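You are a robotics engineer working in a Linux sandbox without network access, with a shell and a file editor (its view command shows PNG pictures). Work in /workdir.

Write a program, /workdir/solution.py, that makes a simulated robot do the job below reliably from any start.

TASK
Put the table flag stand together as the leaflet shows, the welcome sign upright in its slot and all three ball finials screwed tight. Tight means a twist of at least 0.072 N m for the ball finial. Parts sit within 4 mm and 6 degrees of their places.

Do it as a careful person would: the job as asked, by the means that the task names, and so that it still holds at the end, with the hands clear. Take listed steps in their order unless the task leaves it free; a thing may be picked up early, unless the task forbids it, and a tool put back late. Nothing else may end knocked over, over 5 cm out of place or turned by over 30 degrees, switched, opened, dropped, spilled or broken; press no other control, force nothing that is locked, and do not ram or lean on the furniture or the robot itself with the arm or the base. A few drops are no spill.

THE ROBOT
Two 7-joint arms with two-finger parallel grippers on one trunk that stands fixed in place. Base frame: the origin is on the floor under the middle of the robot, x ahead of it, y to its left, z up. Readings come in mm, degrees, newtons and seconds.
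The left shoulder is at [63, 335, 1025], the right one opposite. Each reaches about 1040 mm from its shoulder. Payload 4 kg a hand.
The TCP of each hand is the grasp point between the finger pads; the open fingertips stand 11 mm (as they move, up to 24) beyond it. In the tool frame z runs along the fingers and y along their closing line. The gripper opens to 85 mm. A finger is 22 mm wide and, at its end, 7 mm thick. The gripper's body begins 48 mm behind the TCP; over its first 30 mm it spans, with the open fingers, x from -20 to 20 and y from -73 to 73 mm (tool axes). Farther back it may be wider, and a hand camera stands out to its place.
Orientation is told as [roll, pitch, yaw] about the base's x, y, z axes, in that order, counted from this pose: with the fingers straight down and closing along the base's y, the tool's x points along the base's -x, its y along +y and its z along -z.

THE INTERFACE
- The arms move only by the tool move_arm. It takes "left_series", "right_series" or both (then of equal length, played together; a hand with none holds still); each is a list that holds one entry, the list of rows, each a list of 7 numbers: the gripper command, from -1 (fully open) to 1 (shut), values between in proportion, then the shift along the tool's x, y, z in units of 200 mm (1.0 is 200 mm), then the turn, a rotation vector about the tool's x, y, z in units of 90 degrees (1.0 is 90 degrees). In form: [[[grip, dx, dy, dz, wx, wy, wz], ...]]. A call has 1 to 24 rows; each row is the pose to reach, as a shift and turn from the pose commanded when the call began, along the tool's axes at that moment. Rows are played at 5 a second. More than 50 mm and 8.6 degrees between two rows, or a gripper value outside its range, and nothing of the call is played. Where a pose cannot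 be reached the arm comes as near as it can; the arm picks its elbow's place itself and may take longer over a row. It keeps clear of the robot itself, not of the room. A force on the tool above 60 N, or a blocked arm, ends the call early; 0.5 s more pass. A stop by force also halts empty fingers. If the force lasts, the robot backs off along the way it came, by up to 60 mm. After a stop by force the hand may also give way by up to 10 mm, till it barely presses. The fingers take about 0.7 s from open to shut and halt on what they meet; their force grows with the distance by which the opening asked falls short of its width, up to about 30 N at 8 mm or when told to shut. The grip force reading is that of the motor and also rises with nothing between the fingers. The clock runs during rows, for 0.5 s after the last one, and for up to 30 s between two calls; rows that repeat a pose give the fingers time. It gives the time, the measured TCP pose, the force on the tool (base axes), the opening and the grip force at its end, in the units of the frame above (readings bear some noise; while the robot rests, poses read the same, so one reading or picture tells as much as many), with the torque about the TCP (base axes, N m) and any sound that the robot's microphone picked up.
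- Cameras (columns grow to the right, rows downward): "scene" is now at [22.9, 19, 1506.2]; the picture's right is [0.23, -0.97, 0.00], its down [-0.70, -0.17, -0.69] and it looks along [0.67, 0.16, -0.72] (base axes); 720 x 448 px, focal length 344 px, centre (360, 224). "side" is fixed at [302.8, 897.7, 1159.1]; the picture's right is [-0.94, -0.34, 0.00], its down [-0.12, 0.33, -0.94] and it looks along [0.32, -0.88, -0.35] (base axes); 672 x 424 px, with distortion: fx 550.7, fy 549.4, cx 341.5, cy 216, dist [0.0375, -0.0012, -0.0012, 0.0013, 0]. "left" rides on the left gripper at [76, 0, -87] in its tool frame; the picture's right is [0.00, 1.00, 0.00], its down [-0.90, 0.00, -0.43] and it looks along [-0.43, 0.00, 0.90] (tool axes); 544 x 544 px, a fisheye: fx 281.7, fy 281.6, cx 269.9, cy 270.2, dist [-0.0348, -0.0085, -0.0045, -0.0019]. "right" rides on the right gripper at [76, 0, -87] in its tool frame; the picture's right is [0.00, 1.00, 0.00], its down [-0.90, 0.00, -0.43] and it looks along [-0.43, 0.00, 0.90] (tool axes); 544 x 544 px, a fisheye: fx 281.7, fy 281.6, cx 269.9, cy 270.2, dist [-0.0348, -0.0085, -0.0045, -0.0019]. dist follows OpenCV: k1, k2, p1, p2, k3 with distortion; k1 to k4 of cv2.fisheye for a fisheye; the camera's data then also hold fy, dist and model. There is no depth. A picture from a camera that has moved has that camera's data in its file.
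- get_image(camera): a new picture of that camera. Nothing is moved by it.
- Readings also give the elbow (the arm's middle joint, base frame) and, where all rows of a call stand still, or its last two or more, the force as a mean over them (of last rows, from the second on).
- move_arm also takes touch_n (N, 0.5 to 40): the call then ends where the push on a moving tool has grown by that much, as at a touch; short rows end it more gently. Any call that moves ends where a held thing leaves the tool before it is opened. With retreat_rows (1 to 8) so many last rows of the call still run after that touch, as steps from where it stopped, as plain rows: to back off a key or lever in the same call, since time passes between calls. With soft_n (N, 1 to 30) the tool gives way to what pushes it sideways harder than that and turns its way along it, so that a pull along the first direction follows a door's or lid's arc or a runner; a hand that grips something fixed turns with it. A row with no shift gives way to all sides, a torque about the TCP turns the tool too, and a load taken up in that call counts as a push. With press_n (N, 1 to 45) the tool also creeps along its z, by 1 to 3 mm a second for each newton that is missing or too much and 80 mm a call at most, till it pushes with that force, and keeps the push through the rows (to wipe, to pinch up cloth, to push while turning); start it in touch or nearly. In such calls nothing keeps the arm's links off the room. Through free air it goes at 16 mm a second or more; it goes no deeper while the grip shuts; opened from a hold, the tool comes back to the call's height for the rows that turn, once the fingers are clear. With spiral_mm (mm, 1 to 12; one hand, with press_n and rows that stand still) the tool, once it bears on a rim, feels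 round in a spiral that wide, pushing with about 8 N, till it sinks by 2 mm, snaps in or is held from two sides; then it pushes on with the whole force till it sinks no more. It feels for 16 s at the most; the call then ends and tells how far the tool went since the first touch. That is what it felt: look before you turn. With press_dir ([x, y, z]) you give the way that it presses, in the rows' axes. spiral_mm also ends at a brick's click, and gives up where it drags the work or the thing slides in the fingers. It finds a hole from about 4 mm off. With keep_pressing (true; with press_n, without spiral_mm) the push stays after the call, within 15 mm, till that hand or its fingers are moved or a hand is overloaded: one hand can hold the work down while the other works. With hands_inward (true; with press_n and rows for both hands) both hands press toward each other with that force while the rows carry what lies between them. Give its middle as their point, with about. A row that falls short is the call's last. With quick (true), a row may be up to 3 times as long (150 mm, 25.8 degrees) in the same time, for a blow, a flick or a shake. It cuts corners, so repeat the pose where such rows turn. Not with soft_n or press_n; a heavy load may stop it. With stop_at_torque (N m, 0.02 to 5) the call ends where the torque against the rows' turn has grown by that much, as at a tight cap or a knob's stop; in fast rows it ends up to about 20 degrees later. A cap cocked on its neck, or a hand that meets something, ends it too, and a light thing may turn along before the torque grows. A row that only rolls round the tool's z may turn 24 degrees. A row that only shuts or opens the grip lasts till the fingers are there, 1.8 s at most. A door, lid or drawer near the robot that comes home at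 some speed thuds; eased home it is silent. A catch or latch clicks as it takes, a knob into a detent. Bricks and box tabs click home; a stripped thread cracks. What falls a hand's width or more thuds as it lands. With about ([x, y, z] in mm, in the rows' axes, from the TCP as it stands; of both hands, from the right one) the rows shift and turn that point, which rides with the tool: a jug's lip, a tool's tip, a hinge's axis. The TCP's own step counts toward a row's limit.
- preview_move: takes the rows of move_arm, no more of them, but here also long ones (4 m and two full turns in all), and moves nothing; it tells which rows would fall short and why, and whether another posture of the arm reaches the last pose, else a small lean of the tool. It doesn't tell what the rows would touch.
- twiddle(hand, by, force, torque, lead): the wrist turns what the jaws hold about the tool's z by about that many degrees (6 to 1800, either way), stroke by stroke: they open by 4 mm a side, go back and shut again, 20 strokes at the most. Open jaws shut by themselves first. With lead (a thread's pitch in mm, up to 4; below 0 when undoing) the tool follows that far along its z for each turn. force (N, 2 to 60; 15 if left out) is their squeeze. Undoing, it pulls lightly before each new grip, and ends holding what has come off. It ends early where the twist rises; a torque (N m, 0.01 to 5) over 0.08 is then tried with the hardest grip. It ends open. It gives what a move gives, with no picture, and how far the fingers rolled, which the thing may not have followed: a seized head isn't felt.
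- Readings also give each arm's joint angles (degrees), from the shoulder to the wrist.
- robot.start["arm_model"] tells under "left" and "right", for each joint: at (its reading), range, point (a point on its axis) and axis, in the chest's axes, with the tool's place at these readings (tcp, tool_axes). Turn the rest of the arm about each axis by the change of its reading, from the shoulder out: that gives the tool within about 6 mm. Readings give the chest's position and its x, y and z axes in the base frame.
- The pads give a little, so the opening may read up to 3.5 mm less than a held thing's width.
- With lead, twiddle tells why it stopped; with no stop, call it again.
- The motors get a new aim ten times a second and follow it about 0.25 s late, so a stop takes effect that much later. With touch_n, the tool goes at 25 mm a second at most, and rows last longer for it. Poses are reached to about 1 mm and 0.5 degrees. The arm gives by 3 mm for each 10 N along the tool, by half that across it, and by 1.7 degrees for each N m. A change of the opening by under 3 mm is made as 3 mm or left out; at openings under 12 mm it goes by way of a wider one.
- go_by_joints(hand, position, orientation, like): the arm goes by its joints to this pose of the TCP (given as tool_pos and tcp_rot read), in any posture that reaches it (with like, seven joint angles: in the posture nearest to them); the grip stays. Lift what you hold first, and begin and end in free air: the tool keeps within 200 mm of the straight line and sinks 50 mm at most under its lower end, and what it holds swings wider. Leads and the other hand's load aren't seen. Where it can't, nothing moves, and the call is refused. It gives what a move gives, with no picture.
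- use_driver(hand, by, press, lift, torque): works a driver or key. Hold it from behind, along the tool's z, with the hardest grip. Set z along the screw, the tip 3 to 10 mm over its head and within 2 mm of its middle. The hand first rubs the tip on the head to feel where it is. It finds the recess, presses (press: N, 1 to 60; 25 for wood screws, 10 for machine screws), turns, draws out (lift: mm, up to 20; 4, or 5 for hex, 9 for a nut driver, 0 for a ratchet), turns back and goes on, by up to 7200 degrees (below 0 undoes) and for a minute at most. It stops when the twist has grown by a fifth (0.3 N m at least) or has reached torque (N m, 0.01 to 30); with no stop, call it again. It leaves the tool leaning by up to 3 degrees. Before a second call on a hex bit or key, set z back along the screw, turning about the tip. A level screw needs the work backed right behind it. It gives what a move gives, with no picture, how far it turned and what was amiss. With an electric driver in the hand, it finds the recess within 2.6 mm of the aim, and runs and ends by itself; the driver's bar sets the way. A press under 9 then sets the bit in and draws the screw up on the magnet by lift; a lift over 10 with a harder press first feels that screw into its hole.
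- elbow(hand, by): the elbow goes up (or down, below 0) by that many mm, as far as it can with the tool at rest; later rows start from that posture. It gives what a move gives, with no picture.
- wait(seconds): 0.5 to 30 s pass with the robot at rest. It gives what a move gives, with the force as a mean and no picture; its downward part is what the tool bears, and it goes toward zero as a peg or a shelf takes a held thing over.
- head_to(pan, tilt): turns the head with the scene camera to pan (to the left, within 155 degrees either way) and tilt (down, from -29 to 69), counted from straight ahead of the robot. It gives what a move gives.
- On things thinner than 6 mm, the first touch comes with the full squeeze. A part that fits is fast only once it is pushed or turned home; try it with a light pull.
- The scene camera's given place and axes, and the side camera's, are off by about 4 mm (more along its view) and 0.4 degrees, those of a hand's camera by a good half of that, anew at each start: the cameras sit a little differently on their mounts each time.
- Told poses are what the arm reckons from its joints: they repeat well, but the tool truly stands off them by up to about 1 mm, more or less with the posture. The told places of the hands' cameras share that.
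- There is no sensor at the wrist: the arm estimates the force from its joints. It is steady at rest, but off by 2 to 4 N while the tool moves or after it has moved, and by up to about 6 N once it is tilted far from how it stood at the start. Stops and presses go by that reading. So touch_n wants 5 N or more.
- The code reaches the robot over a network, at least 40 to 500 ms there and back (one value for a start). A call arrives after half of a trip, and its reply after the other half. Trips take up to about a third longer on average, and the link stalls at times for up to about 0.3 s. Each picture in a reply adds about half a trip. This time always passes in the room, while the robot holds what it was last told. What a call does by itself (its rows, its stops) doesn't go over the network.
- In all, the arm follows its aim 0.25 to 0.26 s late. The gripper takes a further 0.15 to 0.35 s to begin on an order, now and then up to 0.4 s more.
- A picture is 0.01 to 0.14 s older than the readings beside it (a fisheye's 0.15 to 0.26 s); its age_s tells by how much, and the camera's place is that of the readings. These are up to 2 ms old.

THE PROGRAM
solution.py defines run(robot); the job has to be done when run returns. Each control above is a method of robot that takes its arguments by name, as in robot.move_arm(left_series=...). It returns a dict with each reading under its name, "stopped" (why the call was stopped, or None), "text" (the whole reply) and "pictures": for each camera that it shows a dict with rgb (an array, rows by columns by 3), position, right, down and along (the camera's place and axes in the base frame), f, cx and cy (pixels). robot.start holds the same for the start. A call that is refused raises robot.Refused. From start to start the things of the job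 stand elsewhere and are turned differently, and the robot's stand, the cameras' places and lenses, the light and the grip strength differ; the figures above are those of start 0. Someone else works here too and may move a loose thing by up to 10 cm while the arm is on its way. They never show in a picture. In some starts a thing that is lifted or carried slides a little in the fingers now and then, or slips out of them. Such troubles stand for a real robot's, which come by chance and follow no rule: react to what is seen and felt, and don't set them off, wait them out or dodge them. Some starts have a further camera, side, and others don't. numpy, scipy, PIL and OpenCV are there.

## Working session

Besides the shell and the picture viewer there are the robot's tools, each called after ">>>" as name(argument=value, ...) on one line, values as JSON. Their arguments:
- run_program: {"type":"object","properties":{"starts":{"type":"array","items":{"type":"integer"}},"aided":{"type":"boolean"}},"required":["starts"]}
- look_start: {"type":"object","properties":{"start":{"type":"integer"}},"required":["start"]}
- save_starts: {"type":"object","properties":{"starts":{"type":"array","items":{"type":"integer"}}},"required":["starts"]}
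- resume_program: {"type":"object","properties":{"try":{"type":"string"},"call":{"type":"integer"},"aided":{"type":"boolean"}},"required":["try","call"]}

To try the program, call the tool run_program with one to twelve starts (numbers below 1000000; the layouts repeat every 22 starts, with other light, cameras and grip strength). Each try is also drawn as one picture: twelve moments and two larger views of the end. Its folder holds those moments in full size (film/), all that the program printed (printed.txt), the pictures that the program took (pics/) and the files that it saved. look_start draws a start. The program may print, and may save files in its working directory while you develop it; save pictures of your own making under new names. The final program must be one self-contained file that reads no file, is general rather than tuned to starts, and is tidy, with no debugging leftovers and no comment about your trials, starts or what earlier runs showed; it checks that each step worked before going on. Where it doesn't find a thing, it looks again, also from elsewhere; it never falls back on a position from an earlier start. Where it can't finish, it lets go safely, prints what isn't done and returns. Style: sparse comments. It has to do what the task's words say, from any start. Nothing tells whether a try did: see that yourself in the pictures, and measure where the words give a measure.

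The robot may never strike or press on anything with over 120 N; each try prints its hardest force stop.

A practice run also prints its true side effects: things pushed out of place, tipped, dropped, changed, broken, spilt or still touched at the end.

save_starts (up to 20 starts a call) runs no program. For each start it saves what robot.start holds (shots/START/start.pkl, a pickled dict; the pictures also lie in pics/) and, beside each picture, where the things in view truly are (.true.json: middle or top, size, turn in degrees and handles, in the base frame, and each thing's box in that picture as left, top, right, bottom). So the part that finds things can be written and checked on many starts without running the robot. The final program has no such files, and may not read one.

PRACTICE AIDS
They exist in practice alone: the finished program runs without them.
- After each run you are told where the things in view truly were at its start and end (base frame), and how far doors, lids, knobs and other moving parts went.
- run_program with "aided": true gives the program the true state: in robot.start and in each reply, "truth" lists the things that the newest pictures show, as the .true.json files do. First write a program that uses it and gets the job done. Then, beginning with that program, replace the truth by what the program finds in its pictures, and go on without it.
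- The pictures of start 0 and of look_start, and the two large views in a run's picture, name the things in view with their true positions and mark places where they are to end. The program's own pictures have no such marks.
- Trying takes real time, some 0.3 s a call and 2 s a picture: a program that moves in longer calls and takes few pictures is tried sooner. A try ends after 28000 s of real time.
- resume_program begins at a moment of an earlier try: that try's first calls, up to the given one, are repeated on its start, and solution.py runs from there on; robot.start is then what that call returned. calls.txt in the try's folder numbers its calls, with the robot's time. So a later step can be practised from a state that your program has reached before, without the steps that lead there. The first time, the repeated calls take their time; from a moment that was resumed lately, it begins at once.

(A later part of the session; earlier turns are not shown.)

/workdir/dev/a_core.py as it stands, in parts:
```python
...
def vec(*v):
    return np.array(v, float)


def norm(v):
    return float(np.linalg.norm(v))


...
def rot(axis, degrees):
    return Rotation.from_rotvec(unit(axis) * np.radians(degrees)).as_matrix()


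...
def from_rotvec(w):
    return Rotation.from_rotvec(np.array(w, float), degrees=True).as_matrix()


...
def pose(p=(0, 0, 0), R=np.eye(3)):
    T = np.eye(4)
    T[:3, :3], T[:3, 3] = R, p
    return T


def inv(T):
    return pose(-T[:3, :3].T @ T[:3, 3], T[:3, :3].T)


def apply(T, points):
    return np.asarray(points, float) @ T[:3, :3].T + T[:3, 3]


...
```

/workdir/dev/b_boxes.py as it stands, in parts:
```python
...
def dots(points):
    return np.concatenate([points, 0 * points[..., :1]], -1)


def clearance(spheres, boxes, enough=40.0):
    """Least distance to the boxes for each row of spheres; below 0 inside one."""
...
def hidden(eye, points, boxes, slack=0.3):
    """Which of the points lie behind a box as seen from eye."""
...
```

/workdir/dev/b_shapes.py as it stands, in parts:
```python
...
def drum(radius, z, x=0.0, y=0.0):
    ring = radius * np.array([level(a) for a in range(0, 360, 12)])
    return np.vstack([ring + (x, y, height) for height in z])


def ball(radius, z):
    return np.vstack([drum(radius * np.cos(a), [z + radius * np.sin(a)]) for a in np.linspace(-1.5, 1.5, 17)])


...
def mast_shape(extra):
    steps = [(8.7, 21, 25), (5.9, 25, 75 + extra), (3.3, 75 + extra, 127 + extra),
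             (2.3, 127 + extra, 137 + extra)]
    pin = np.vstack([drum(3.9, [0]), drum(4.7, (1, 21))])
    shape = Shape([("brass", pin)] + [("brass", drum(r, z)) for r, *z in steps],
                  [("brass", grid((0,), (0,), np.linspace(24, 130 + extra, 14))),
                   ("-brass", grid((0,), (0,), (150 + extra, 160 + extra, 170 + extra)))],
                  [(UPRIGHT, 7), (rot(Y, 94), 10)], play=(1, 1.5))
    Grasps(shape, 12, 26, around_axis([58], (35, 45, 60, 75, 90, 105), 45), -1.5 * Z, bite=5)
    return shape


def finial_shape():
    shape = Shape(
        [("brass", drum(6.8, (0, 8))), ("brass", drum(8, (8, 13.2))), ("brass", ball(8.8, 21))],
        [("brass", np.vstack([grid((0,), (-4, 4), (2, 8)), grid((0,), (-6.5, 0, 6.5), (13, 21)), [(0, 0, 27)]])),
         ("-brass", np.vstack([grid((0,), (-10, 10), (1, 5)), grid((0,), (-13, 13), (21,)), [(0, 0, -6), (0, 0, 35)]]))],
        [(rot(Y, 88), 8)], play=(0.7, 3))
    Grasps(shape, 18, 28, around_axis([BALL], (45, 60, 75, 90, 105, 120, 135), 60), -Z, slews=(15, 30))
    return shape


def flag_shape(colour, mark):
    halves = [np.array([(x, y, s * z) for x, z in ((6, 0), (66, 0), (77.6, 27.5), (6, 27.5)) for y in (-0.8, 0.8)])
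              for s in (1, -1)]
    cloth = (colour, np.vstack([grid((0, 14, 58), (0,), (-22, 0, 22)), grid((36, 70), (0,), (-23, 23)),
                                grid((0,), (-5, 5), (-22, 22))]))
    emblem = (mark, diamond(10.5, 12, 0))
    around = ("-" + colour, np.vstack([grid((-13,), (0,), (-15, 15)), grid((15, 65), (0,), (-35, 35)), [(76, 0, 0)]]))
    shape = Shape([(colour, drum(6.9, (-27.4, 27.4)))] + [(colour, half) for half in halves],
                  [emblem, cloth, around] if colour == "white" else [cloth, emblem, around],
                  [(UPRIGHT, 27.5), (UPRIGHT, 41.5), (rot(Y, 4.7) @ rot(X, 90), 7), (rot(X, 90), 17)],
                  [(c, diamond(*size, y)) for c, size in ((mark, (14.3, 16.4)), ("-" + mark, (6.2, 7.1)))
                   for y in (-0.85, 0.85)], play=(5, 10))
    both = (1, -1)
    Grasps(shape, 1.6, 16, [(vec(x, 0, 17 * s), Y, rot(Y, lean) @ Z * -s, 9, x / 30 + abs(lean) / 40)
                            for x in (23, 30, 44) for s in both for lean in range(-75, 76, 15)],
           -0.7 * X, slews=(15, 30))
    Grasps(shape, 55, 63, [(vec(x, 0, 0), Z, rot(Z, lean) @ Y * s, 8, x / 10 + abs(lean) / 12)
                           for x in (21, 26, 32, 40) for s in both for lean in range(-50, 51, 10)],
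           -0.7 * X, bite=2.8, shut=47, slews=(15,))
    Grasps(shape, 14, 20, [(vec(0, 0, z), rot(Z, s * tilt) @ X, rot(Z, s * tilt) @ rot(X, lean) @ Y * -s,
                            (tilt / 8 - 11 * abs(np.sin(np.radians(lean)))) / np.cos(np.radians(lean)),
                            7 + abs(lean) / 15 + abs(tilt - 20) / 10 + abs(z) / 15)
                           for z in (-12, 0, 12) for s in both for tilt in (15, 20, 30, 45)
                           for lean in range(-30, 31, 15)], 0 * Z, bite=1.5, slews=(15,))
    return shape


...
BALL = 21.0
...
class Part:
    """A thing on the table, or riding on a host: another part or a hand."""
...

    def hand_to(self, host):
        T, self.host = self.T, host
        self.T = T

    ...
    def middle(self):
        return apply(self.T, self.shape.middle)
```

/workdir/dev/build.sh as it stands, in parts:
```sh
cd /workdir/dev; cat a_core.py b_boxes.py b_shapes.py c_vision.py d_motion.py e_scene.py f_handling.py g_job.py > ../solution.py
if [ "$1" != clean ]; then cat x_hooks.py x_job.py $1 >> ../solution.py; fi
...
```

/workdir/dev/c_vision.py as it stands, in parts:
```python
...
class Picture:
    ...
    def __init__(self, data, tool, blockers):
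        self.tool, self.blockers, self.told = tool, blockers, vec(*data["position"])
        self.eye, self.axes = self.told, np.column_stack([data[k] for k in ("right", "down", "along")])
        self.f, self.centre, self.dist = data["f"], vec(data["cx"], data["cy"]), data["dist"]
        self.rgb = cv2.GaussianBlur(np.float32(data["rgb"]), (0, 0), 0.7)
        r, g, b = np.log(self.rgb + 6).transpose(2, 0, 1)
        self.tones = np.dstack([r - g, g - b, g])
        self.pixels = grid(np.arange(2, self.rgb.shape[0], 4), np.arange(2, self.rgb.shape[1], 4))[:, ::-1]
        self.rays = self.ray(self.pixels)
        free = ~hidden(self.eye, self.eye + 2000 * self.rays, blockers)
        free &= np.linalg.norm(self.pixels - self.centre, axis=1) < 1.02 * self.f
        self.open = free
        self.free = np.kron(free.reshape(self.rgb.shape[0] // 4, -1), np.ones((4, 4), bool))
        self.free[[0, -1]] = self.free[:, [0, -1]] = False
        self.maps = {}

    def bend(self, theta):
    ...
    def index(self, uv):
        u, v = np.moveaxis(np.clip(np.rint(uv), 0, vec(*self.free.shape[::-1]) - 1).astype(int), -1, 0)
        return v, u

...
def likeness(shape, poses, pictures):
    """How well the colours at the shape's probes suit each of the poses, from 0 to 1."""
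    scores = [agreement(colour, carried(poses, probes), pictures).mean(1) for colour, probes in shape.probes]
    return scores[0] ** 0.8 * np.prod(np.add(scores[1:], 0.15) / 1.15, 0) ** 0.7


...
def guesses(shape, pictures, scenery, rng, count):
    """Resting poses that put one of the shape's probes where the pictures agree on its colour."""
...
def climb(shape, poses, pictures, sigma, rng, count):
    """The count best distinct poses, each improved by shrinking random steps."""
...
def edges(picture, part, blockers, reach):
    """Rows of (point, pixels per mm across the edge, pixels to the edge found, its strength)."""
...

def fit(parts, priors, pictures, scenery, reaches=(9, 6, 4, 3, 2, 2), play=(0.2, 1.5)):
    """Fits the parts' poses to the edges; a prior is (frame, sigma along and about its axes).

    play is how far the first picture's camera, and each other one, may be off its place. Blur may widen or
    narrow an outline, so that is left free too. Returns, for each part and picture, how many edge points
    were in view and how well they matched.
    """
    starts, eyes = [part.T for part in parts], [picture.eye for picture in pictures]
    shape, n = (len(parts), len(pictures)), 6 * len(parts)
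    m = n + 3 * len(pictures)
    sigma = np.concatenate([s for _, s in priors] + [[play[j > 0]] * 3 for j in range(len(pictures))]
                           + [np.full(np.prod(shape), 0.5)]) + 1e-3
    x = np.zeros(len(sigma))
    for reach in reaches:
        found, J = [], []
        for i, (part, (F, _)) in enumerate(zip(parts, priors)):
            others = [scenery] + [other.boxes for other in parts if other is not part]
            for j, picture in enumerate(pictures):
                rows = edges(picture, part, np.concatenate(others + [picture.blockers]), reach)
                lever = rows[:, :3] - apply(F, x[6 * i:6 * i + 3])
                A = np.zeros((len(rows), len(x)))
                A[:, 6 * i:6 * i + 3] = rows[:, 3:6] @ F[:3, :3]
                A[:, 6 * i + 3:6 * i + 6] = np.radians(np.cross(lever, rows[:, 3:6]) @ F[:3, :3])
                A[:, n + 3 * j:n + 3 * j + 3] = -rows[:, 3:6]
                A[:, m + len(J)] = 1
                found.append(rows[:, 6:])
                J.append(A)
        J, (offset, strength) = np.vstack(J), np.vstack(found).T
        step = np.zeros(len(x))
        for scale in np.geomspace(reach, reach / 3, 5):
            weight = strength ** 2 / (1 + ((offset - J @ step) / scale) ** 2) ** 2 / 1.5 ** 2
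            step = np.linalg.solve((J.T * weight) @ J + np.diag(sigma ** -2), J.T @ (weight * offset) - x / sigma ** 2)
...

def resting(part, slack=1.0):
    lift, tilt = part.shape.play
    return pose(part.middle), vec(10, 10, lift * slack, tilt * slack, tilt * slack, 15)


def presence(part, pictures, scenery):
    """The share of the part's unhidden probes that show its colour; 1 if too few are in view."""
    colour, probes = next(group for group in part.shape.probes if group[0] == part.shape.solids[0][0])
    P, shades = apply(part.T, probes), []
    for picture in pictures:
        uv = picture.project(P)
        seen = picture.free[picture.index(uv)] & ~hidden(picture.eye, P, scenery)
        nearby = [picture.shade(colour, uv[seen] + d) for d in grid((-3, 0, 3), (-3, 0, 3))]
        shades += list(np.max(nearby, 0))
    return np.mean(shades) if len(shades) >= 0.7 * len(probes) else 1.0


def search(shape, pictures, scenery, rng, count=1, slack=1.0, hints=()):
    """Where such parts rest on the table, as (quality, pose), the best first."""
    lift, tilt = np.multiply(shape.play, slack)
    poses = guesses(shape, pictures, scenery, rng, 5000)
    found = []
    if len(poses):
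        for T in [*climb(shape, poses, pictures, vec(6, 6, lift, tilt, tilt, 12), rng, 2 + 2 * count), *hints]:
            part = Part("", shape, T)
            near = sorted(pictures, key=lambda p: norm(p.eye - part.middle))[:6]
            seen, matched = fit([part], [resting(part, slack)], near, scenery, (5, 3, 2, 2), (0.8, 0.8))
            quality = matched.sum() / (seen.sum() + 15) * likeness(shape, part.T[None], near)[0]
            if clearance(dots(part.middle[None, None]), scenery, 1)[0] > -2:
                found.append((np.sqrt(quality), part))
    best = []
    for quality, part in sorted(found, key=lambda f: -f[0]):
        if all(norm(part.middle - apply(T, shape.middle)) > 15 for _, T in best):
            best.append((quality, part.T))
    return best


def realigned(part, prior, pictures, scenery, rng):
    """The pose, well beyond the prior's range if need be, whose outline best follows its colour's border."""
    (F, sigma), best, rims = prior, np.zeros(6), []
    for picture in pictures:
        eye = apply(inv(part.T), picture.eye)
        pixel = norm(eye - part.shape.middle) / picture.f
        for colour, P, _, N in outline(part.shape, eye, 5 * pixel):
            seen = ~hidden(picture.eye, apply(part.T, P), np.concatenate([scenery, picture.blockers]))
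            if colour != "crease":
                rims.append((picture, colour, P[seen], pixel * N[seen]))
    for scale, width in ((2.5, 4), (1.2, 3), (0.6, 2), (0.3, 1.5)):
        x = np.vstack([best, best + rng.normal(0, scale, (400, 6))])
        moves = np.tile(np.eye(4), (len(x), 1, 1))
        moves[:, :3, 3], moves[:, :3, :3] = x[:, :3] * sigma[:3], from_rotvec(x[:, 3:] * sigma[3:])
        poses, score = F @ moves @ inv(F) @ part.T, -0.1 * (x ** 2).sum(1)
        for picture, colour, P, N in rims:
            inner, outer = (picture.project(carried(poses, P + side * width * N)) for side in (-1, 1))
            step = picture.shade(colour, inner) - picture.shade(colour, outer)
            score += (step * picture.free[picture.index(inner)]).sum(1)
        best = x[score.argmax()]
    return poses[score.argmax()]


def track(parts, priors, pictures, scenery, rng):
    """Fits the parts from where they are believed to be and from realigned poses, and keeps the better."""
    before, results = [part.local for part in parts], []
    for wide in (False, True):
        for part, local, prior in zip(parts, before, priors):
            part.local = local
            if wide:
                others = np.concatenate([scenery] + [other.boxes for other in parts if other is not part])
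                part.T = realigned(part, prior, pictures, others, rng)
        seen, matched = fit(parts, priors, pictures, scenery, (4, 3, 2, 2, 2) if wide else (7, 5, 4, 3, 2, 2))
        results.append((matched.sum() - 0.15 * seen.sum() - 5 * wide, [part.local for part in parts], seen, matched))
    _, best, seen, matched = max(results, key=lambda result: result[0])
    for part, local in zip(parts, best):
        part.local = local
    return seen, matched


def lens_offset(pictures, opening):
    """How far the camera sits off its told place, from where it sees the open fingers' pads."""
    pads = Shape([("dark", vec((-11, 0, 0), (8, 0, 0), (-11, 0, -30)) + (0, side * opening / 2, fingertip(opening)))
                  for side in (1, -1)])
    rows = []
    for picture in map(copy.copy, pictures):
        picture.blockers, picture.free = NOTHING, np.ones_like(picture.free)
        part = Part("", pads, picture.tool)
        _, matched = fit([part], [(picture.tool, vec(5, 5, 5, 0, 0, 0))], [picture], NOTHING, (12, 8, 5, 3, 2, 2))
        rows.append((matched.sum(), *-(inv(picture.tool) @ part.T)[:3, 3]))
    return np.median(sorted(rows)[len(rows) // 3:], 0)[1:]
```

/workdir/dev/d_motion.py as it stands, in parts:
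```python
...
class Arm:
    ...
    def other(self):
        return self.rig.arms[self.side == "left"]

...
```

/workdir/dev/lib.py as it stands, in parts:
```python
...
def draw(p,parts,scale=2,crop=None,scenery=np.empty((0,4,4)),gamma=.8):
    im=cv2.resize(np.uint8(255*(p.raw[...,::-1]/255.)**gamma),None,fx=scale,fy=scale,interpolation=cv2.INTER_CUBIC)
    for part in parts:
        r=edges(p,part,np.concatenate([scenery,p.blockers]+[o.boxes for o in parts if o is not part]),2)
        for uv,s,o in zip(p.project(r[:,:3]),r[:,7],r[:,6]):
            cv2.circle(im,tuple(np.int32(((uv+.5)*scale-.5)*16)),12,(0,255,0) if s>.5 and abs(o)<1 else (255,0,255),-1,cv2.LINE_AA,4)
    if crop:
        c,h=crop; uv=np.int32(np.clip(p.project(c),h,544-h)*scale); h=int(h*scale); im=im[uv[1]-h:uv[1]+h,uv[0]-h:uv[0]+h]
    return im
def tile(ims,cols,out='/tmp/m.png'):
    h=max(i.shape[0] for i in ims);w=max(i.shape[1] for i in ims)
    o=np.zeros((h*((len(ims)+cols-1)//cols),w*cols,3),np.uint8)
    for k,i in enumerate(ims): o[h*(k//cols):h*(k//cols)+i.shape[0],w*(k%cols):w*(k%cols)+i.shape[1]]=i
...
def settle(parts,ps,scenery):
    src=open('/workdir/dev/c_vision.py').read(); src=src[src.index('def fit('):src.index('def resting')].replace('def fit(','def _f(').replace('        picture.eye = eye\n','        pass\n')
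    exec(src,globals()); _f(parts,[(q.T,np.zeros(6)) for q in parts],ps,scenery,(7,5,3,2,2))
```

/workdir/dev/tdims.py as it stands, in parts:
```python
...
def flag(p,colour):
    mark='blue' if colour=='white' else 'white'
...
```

View /tmp/m.png

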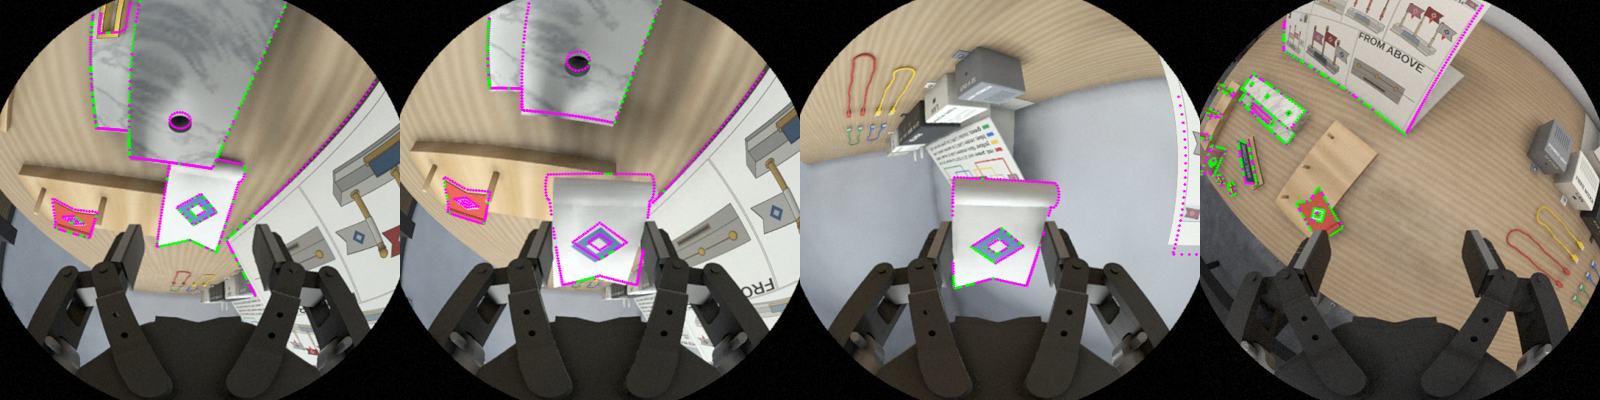

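```bash
cd /workdir/dev; mkdir -p old27 && cp [a-g]_*.py x_*.py old27/; python - <<'E'
import re
def sub(f,a,b,n=1):
    s=open(f).read(); assert s.count(a)>=1,(f,a); open(f,'w').write(s.replace(a,b) if n==0 else s.replace(a,b,n))
f='b_shapes.py'
sub(f,'[("brass", drum(6.8, (0, 8))), ("brass", drum(8, (8, 13.2))), ("brass", ball(8.8, 21))]','[("brass", drum(7, (0, 8))), ("brass", drum(8.4, (8, 13.4))), ("brass", ball(8.9, BALL))]')
sub(f,'drum(6.9, (-27.4, 27.4))','drum(7, (-27.5, 27.5))')
sub(f,'''    steps = [(8.7, 21, 25), (5.9, 25, 75 + extra), (3.3, 75 + extra, 127 + extra),
             (2.3, 127 + extra, 137 + extra)]''','''    steps = [(8.9, 21, 25), (6, 25, 75 + extra), (3.4, 75 + extra, 127 + extra), (2.35, 127 + extra, 137 + extra)]''')
sub(f,'''    def hand_to(self, host):''','''    def rides_on(self, other):
        return self is other or isinstance(self.host, Part) and self.host.rides_on(other)

    def hand_to(self, host):''')
f='c_vision.py'
sub(f,'''        free = ~hidden(self.eye, self.eye + 2000 * self.rays, blockers)
        free &= np.linalg.norm(self.pixels - self.centre, axis=1) < 1.02 * self.f
        self.open = free
        self.free = np.kron(free.reshape(self.rgb.shape[0] // 4, -1), np.ones((4, 4), bool))
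        self.free[[0, -1]] = self.free[:, [0, -1]] = False
        self.maps = {}
''','''        self.open = np.linalg.norm(self.pixels - self.centre, axis=1) < 1.02 * self.f
        self.maps = {}
        self.mask(blockers)

    def mask(self, boxes):
        """Counts the pixels that show these boxes as unseen."""
        self.open = self.open & ~hidden(self.eye, self.eye + 2000 * self.rays, boxes)
        self.free = np.kron(self.open.reshape(self.rgb.shape[0] // 4, -1), np.ones((4, 4), bool))
        self.free[[0, -1]] = self.free[:, [0, -1]] = False
        return self
''')
sub(f,'''    starts, eyes = [part.T for part in parts], [picture.eye for picture in pictures]
''','''    starts, eyes = [(part.local, part.T) for part in parts], [picture.eye for picture in pictures]
''')
sub(f,'''        for i, (part, (F, _)) in enumerate(zip(parts, priors)):
            others = [scenery] + [other.boxes for other in parts if other is not part]
            for j, picture in enumerate(pictures):
                rows = edges(picture, part, np.concatenate(others + [picture.blockers]), reach)
                lever = rows[:, :3] - apply(F, x[6 * i:6 * i + 3])
                A = np.zeros((len(rows), len(x)))
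                A[:, 6 * i:6 * i + 3] = rows[:, 3:6] @ F[:3, :3]
                A[:, 6 * i + 3:6 * i + 6] = np.radians(np.cross(lever, rows[:, 3:6]) @ F[:3, :3])
''','''        for part in parts:
            others = [scenery] + [other.boxes for other in parts if other is not part]
            for j, picture in enumerate(pictures):
                rows = edges(picture, part, np.concatenate(others + [picture.blockers]), reach)
                A = np.zeros((len(rows), len(x)))
                for i, (F, _) in enumerate(priors):
                    if part.rides_on(parts[i]):
                        moment = np.radians(np.cross(rows[:, :3] - apply(F, x[6 * i:6 * i + 3]), rows[:, 3:6]))
                        A[:, 6 * i:6 * i + 6] = np.hstack([rows[:, 3:6] @ F[:3, :3], moment @ F[:3, :3]])
''')
sub(f,'''        for i, (part, (F, _)) in enumerate(zip(parts, priors)):
            part.T = F @ pose(x[6 * i:6 * i + 3], from_rotvec(x[6 * i + 3:6 * i + 6])) @ inv(F) @ starts[i]
''','''        for part, (F, _), (local, T), move in zip(parts, priors, starts, x[:n].reshape(-1, 6)):
            part.local = local @ inv(T) @ F @ pose(move[:3], from_rotvec(move[3:])) @ inv(F) @ T
''')
sub(f,'''    """Fits the parts' poses to the edges; a prior is (frame, sigma along and about its axes).
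''','''    """Fits the parts' poses on their hosts to the edges; a prior is (frame, sigma along and about its axes).
''')
s=open(f).read()
a=s.index('def search('); b=s.index('def realigned(')
s=s[:a]+'''def rate(shape, T, pictures, masked, scenery, slack=1.0):
    """Fits a loose part from pose T; gives how well the pictures bear it out, from 0 to 1, and the pose."""
    part = Part("", shape, T)
    near = np.argsort([norm(picture.eye - part.middle) for picture in pictures])[:6]
    prior = pose(part.middle), vec(10, 10, *slack * np.repeat(shape.play, (1, 2)), 15)
    seen, matched = fit([part], [prior], [pictures[i] for i in near], scenery, (5, 3, 2, 2), (0.8, 0.8))
    quality = matched.sum() / (seen.sum() + 15) * likeness(shape, part.T[None], [masked[i] for i in near])[0]
    return np.sqrt(quality) * (clearance(dots(part.middle[None, None]), scenery, 1)[0] > -2), part.T


def search(shape, pictures, scenery, decoys, rng, count=1, slack=1.0, hints=()):
    """Where such parts rest, as (quality, pose), the best first; decoys are known things of their colours."""
    lift, tilt = np.multiply(shape.play, slack)
    masked = [copy.copy(picture).mask(decoys) for picture in pictures]
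    poses = guesses(shape, masked, scenery, rng, 5000)
    if len(poses):
        poses = climb(shape, poses, masked, vec(6, 6, lift, tilt, tilt, 12), rng, 2 + 2 * count)
    found, best = [rate(shape, T, pictures, masked, scenery, slack) for T in (*poses, *hints)], []
    for quality, T in sorted(found, key=lambda f: -f[0]):
        if quality > 0.12 and all(norm(apply(T, shape.middle) - apply(B, shape.middle)) > 15 for _, B in best):
            best.append((quality, T))
    return best


'''+s[b:]
a=s.index('def resting('); b=s.index('def presence('); s=s[:a]+s[b:]
a=s.index('def track('); b=s.index('def lens_offset(')
s=s[:a]+'''def swivelled(flag, pictures):
    """The flag, turned about its sleeve to where its colours fit best."""
    poses = flag.T @ np.array([pose(R=rot(Z, turn)) for turn in range(0, 360, 4)])
    return poses[likeness(flag.shape, poses, pictures).argmax()]


def track(parts, priors, pictures, scenery, doubted=None, other=None):
    """Fits the parts, and again with the doubted one at another pose, which is kept if it is clearly better."""
    starts = [part.local for part in parts]
    seen, matched = fit(parts, priors, pictures, scenery)
    if doubted:
        i, first = parts.index(doubted), [part.local for part in parts]
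        for part, local in zip(parts, starts):
            part.local = local
        doubted.T = other
        seen_there, matched_there = fit(parts, priors, pictures, scenery, (5, 4, 3, 2, 2))
        if (matched_there - matched)[i].sum() > 5 + 0.2 * max(0, (seen_there - seen)[i].sum()):
            return seen_there, matched_there
        for part, local in zip(parts, first):
            part.local = local
    return seen, matched


'''+s[b:]
s=s.replace('def fit(parts, priors, pictures, scenery, reaches=(9, 6, 4, 3, 2, 2), play','def fit(parts, priors, pictures, scenery, reaches=(8, 6, 4, 3, 2, 2), play')
open(f,'w').write(s)
E
ls ../shots | tr '\n' ' '; ls ../shots/1 ../shots/1/pics; cat lay.py
```

```text
0 1 10 11 12 13 14 15 16 17 18 19 2 20 21 22 23 24 25 3 4 5 6 7 8 9 ../shots/1:
pics
start.pkl

../shots/1/pics:
000_left.json
000_left.png
000_left.true.json
000_right.json
000_right.png
000_right.true.json
000_scene.json
000_scene.png
000_scene.true.json
000_side.json
000_side.png
000_side.true.json
import json,glob,pickle,numpy as np
def layout(s):
    th={}
    for f in glob.glob(f'/workdir/shots/{s}/pics/*.true.json'):
        for t in json.load(open(f))['things']:
            th[(t['name'],tuple(t['centre']))]=t
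    return [th[k] for k in sorted(th)]
if __name__=='__main__':
  for s in range(22):
    L=layout(s); o=[]
    for t in L:
        n=t['name']; c=[int(x) for x in t['centre']]
        if 'base' in n: o.append(f"BASE{c[:2]}{t['yaw']:.0f}")
        elif n.endswith('flag'): o.append(f"{n[0].upper()}{c}{t['yaw']:.0f}/{t['tilt']}")
        elif 'finial' in n: o.append(f"f{c[:2]}{t['yaw']:.0f}")
        elif n=='tall mast': o.append(f"T{c[:2]}")
        elif n=='welcome sign': o.append(f"S{c[:2]}{t['yaw']:.0f}")
    print(s,' '.join(o).replace(', ',','))
```

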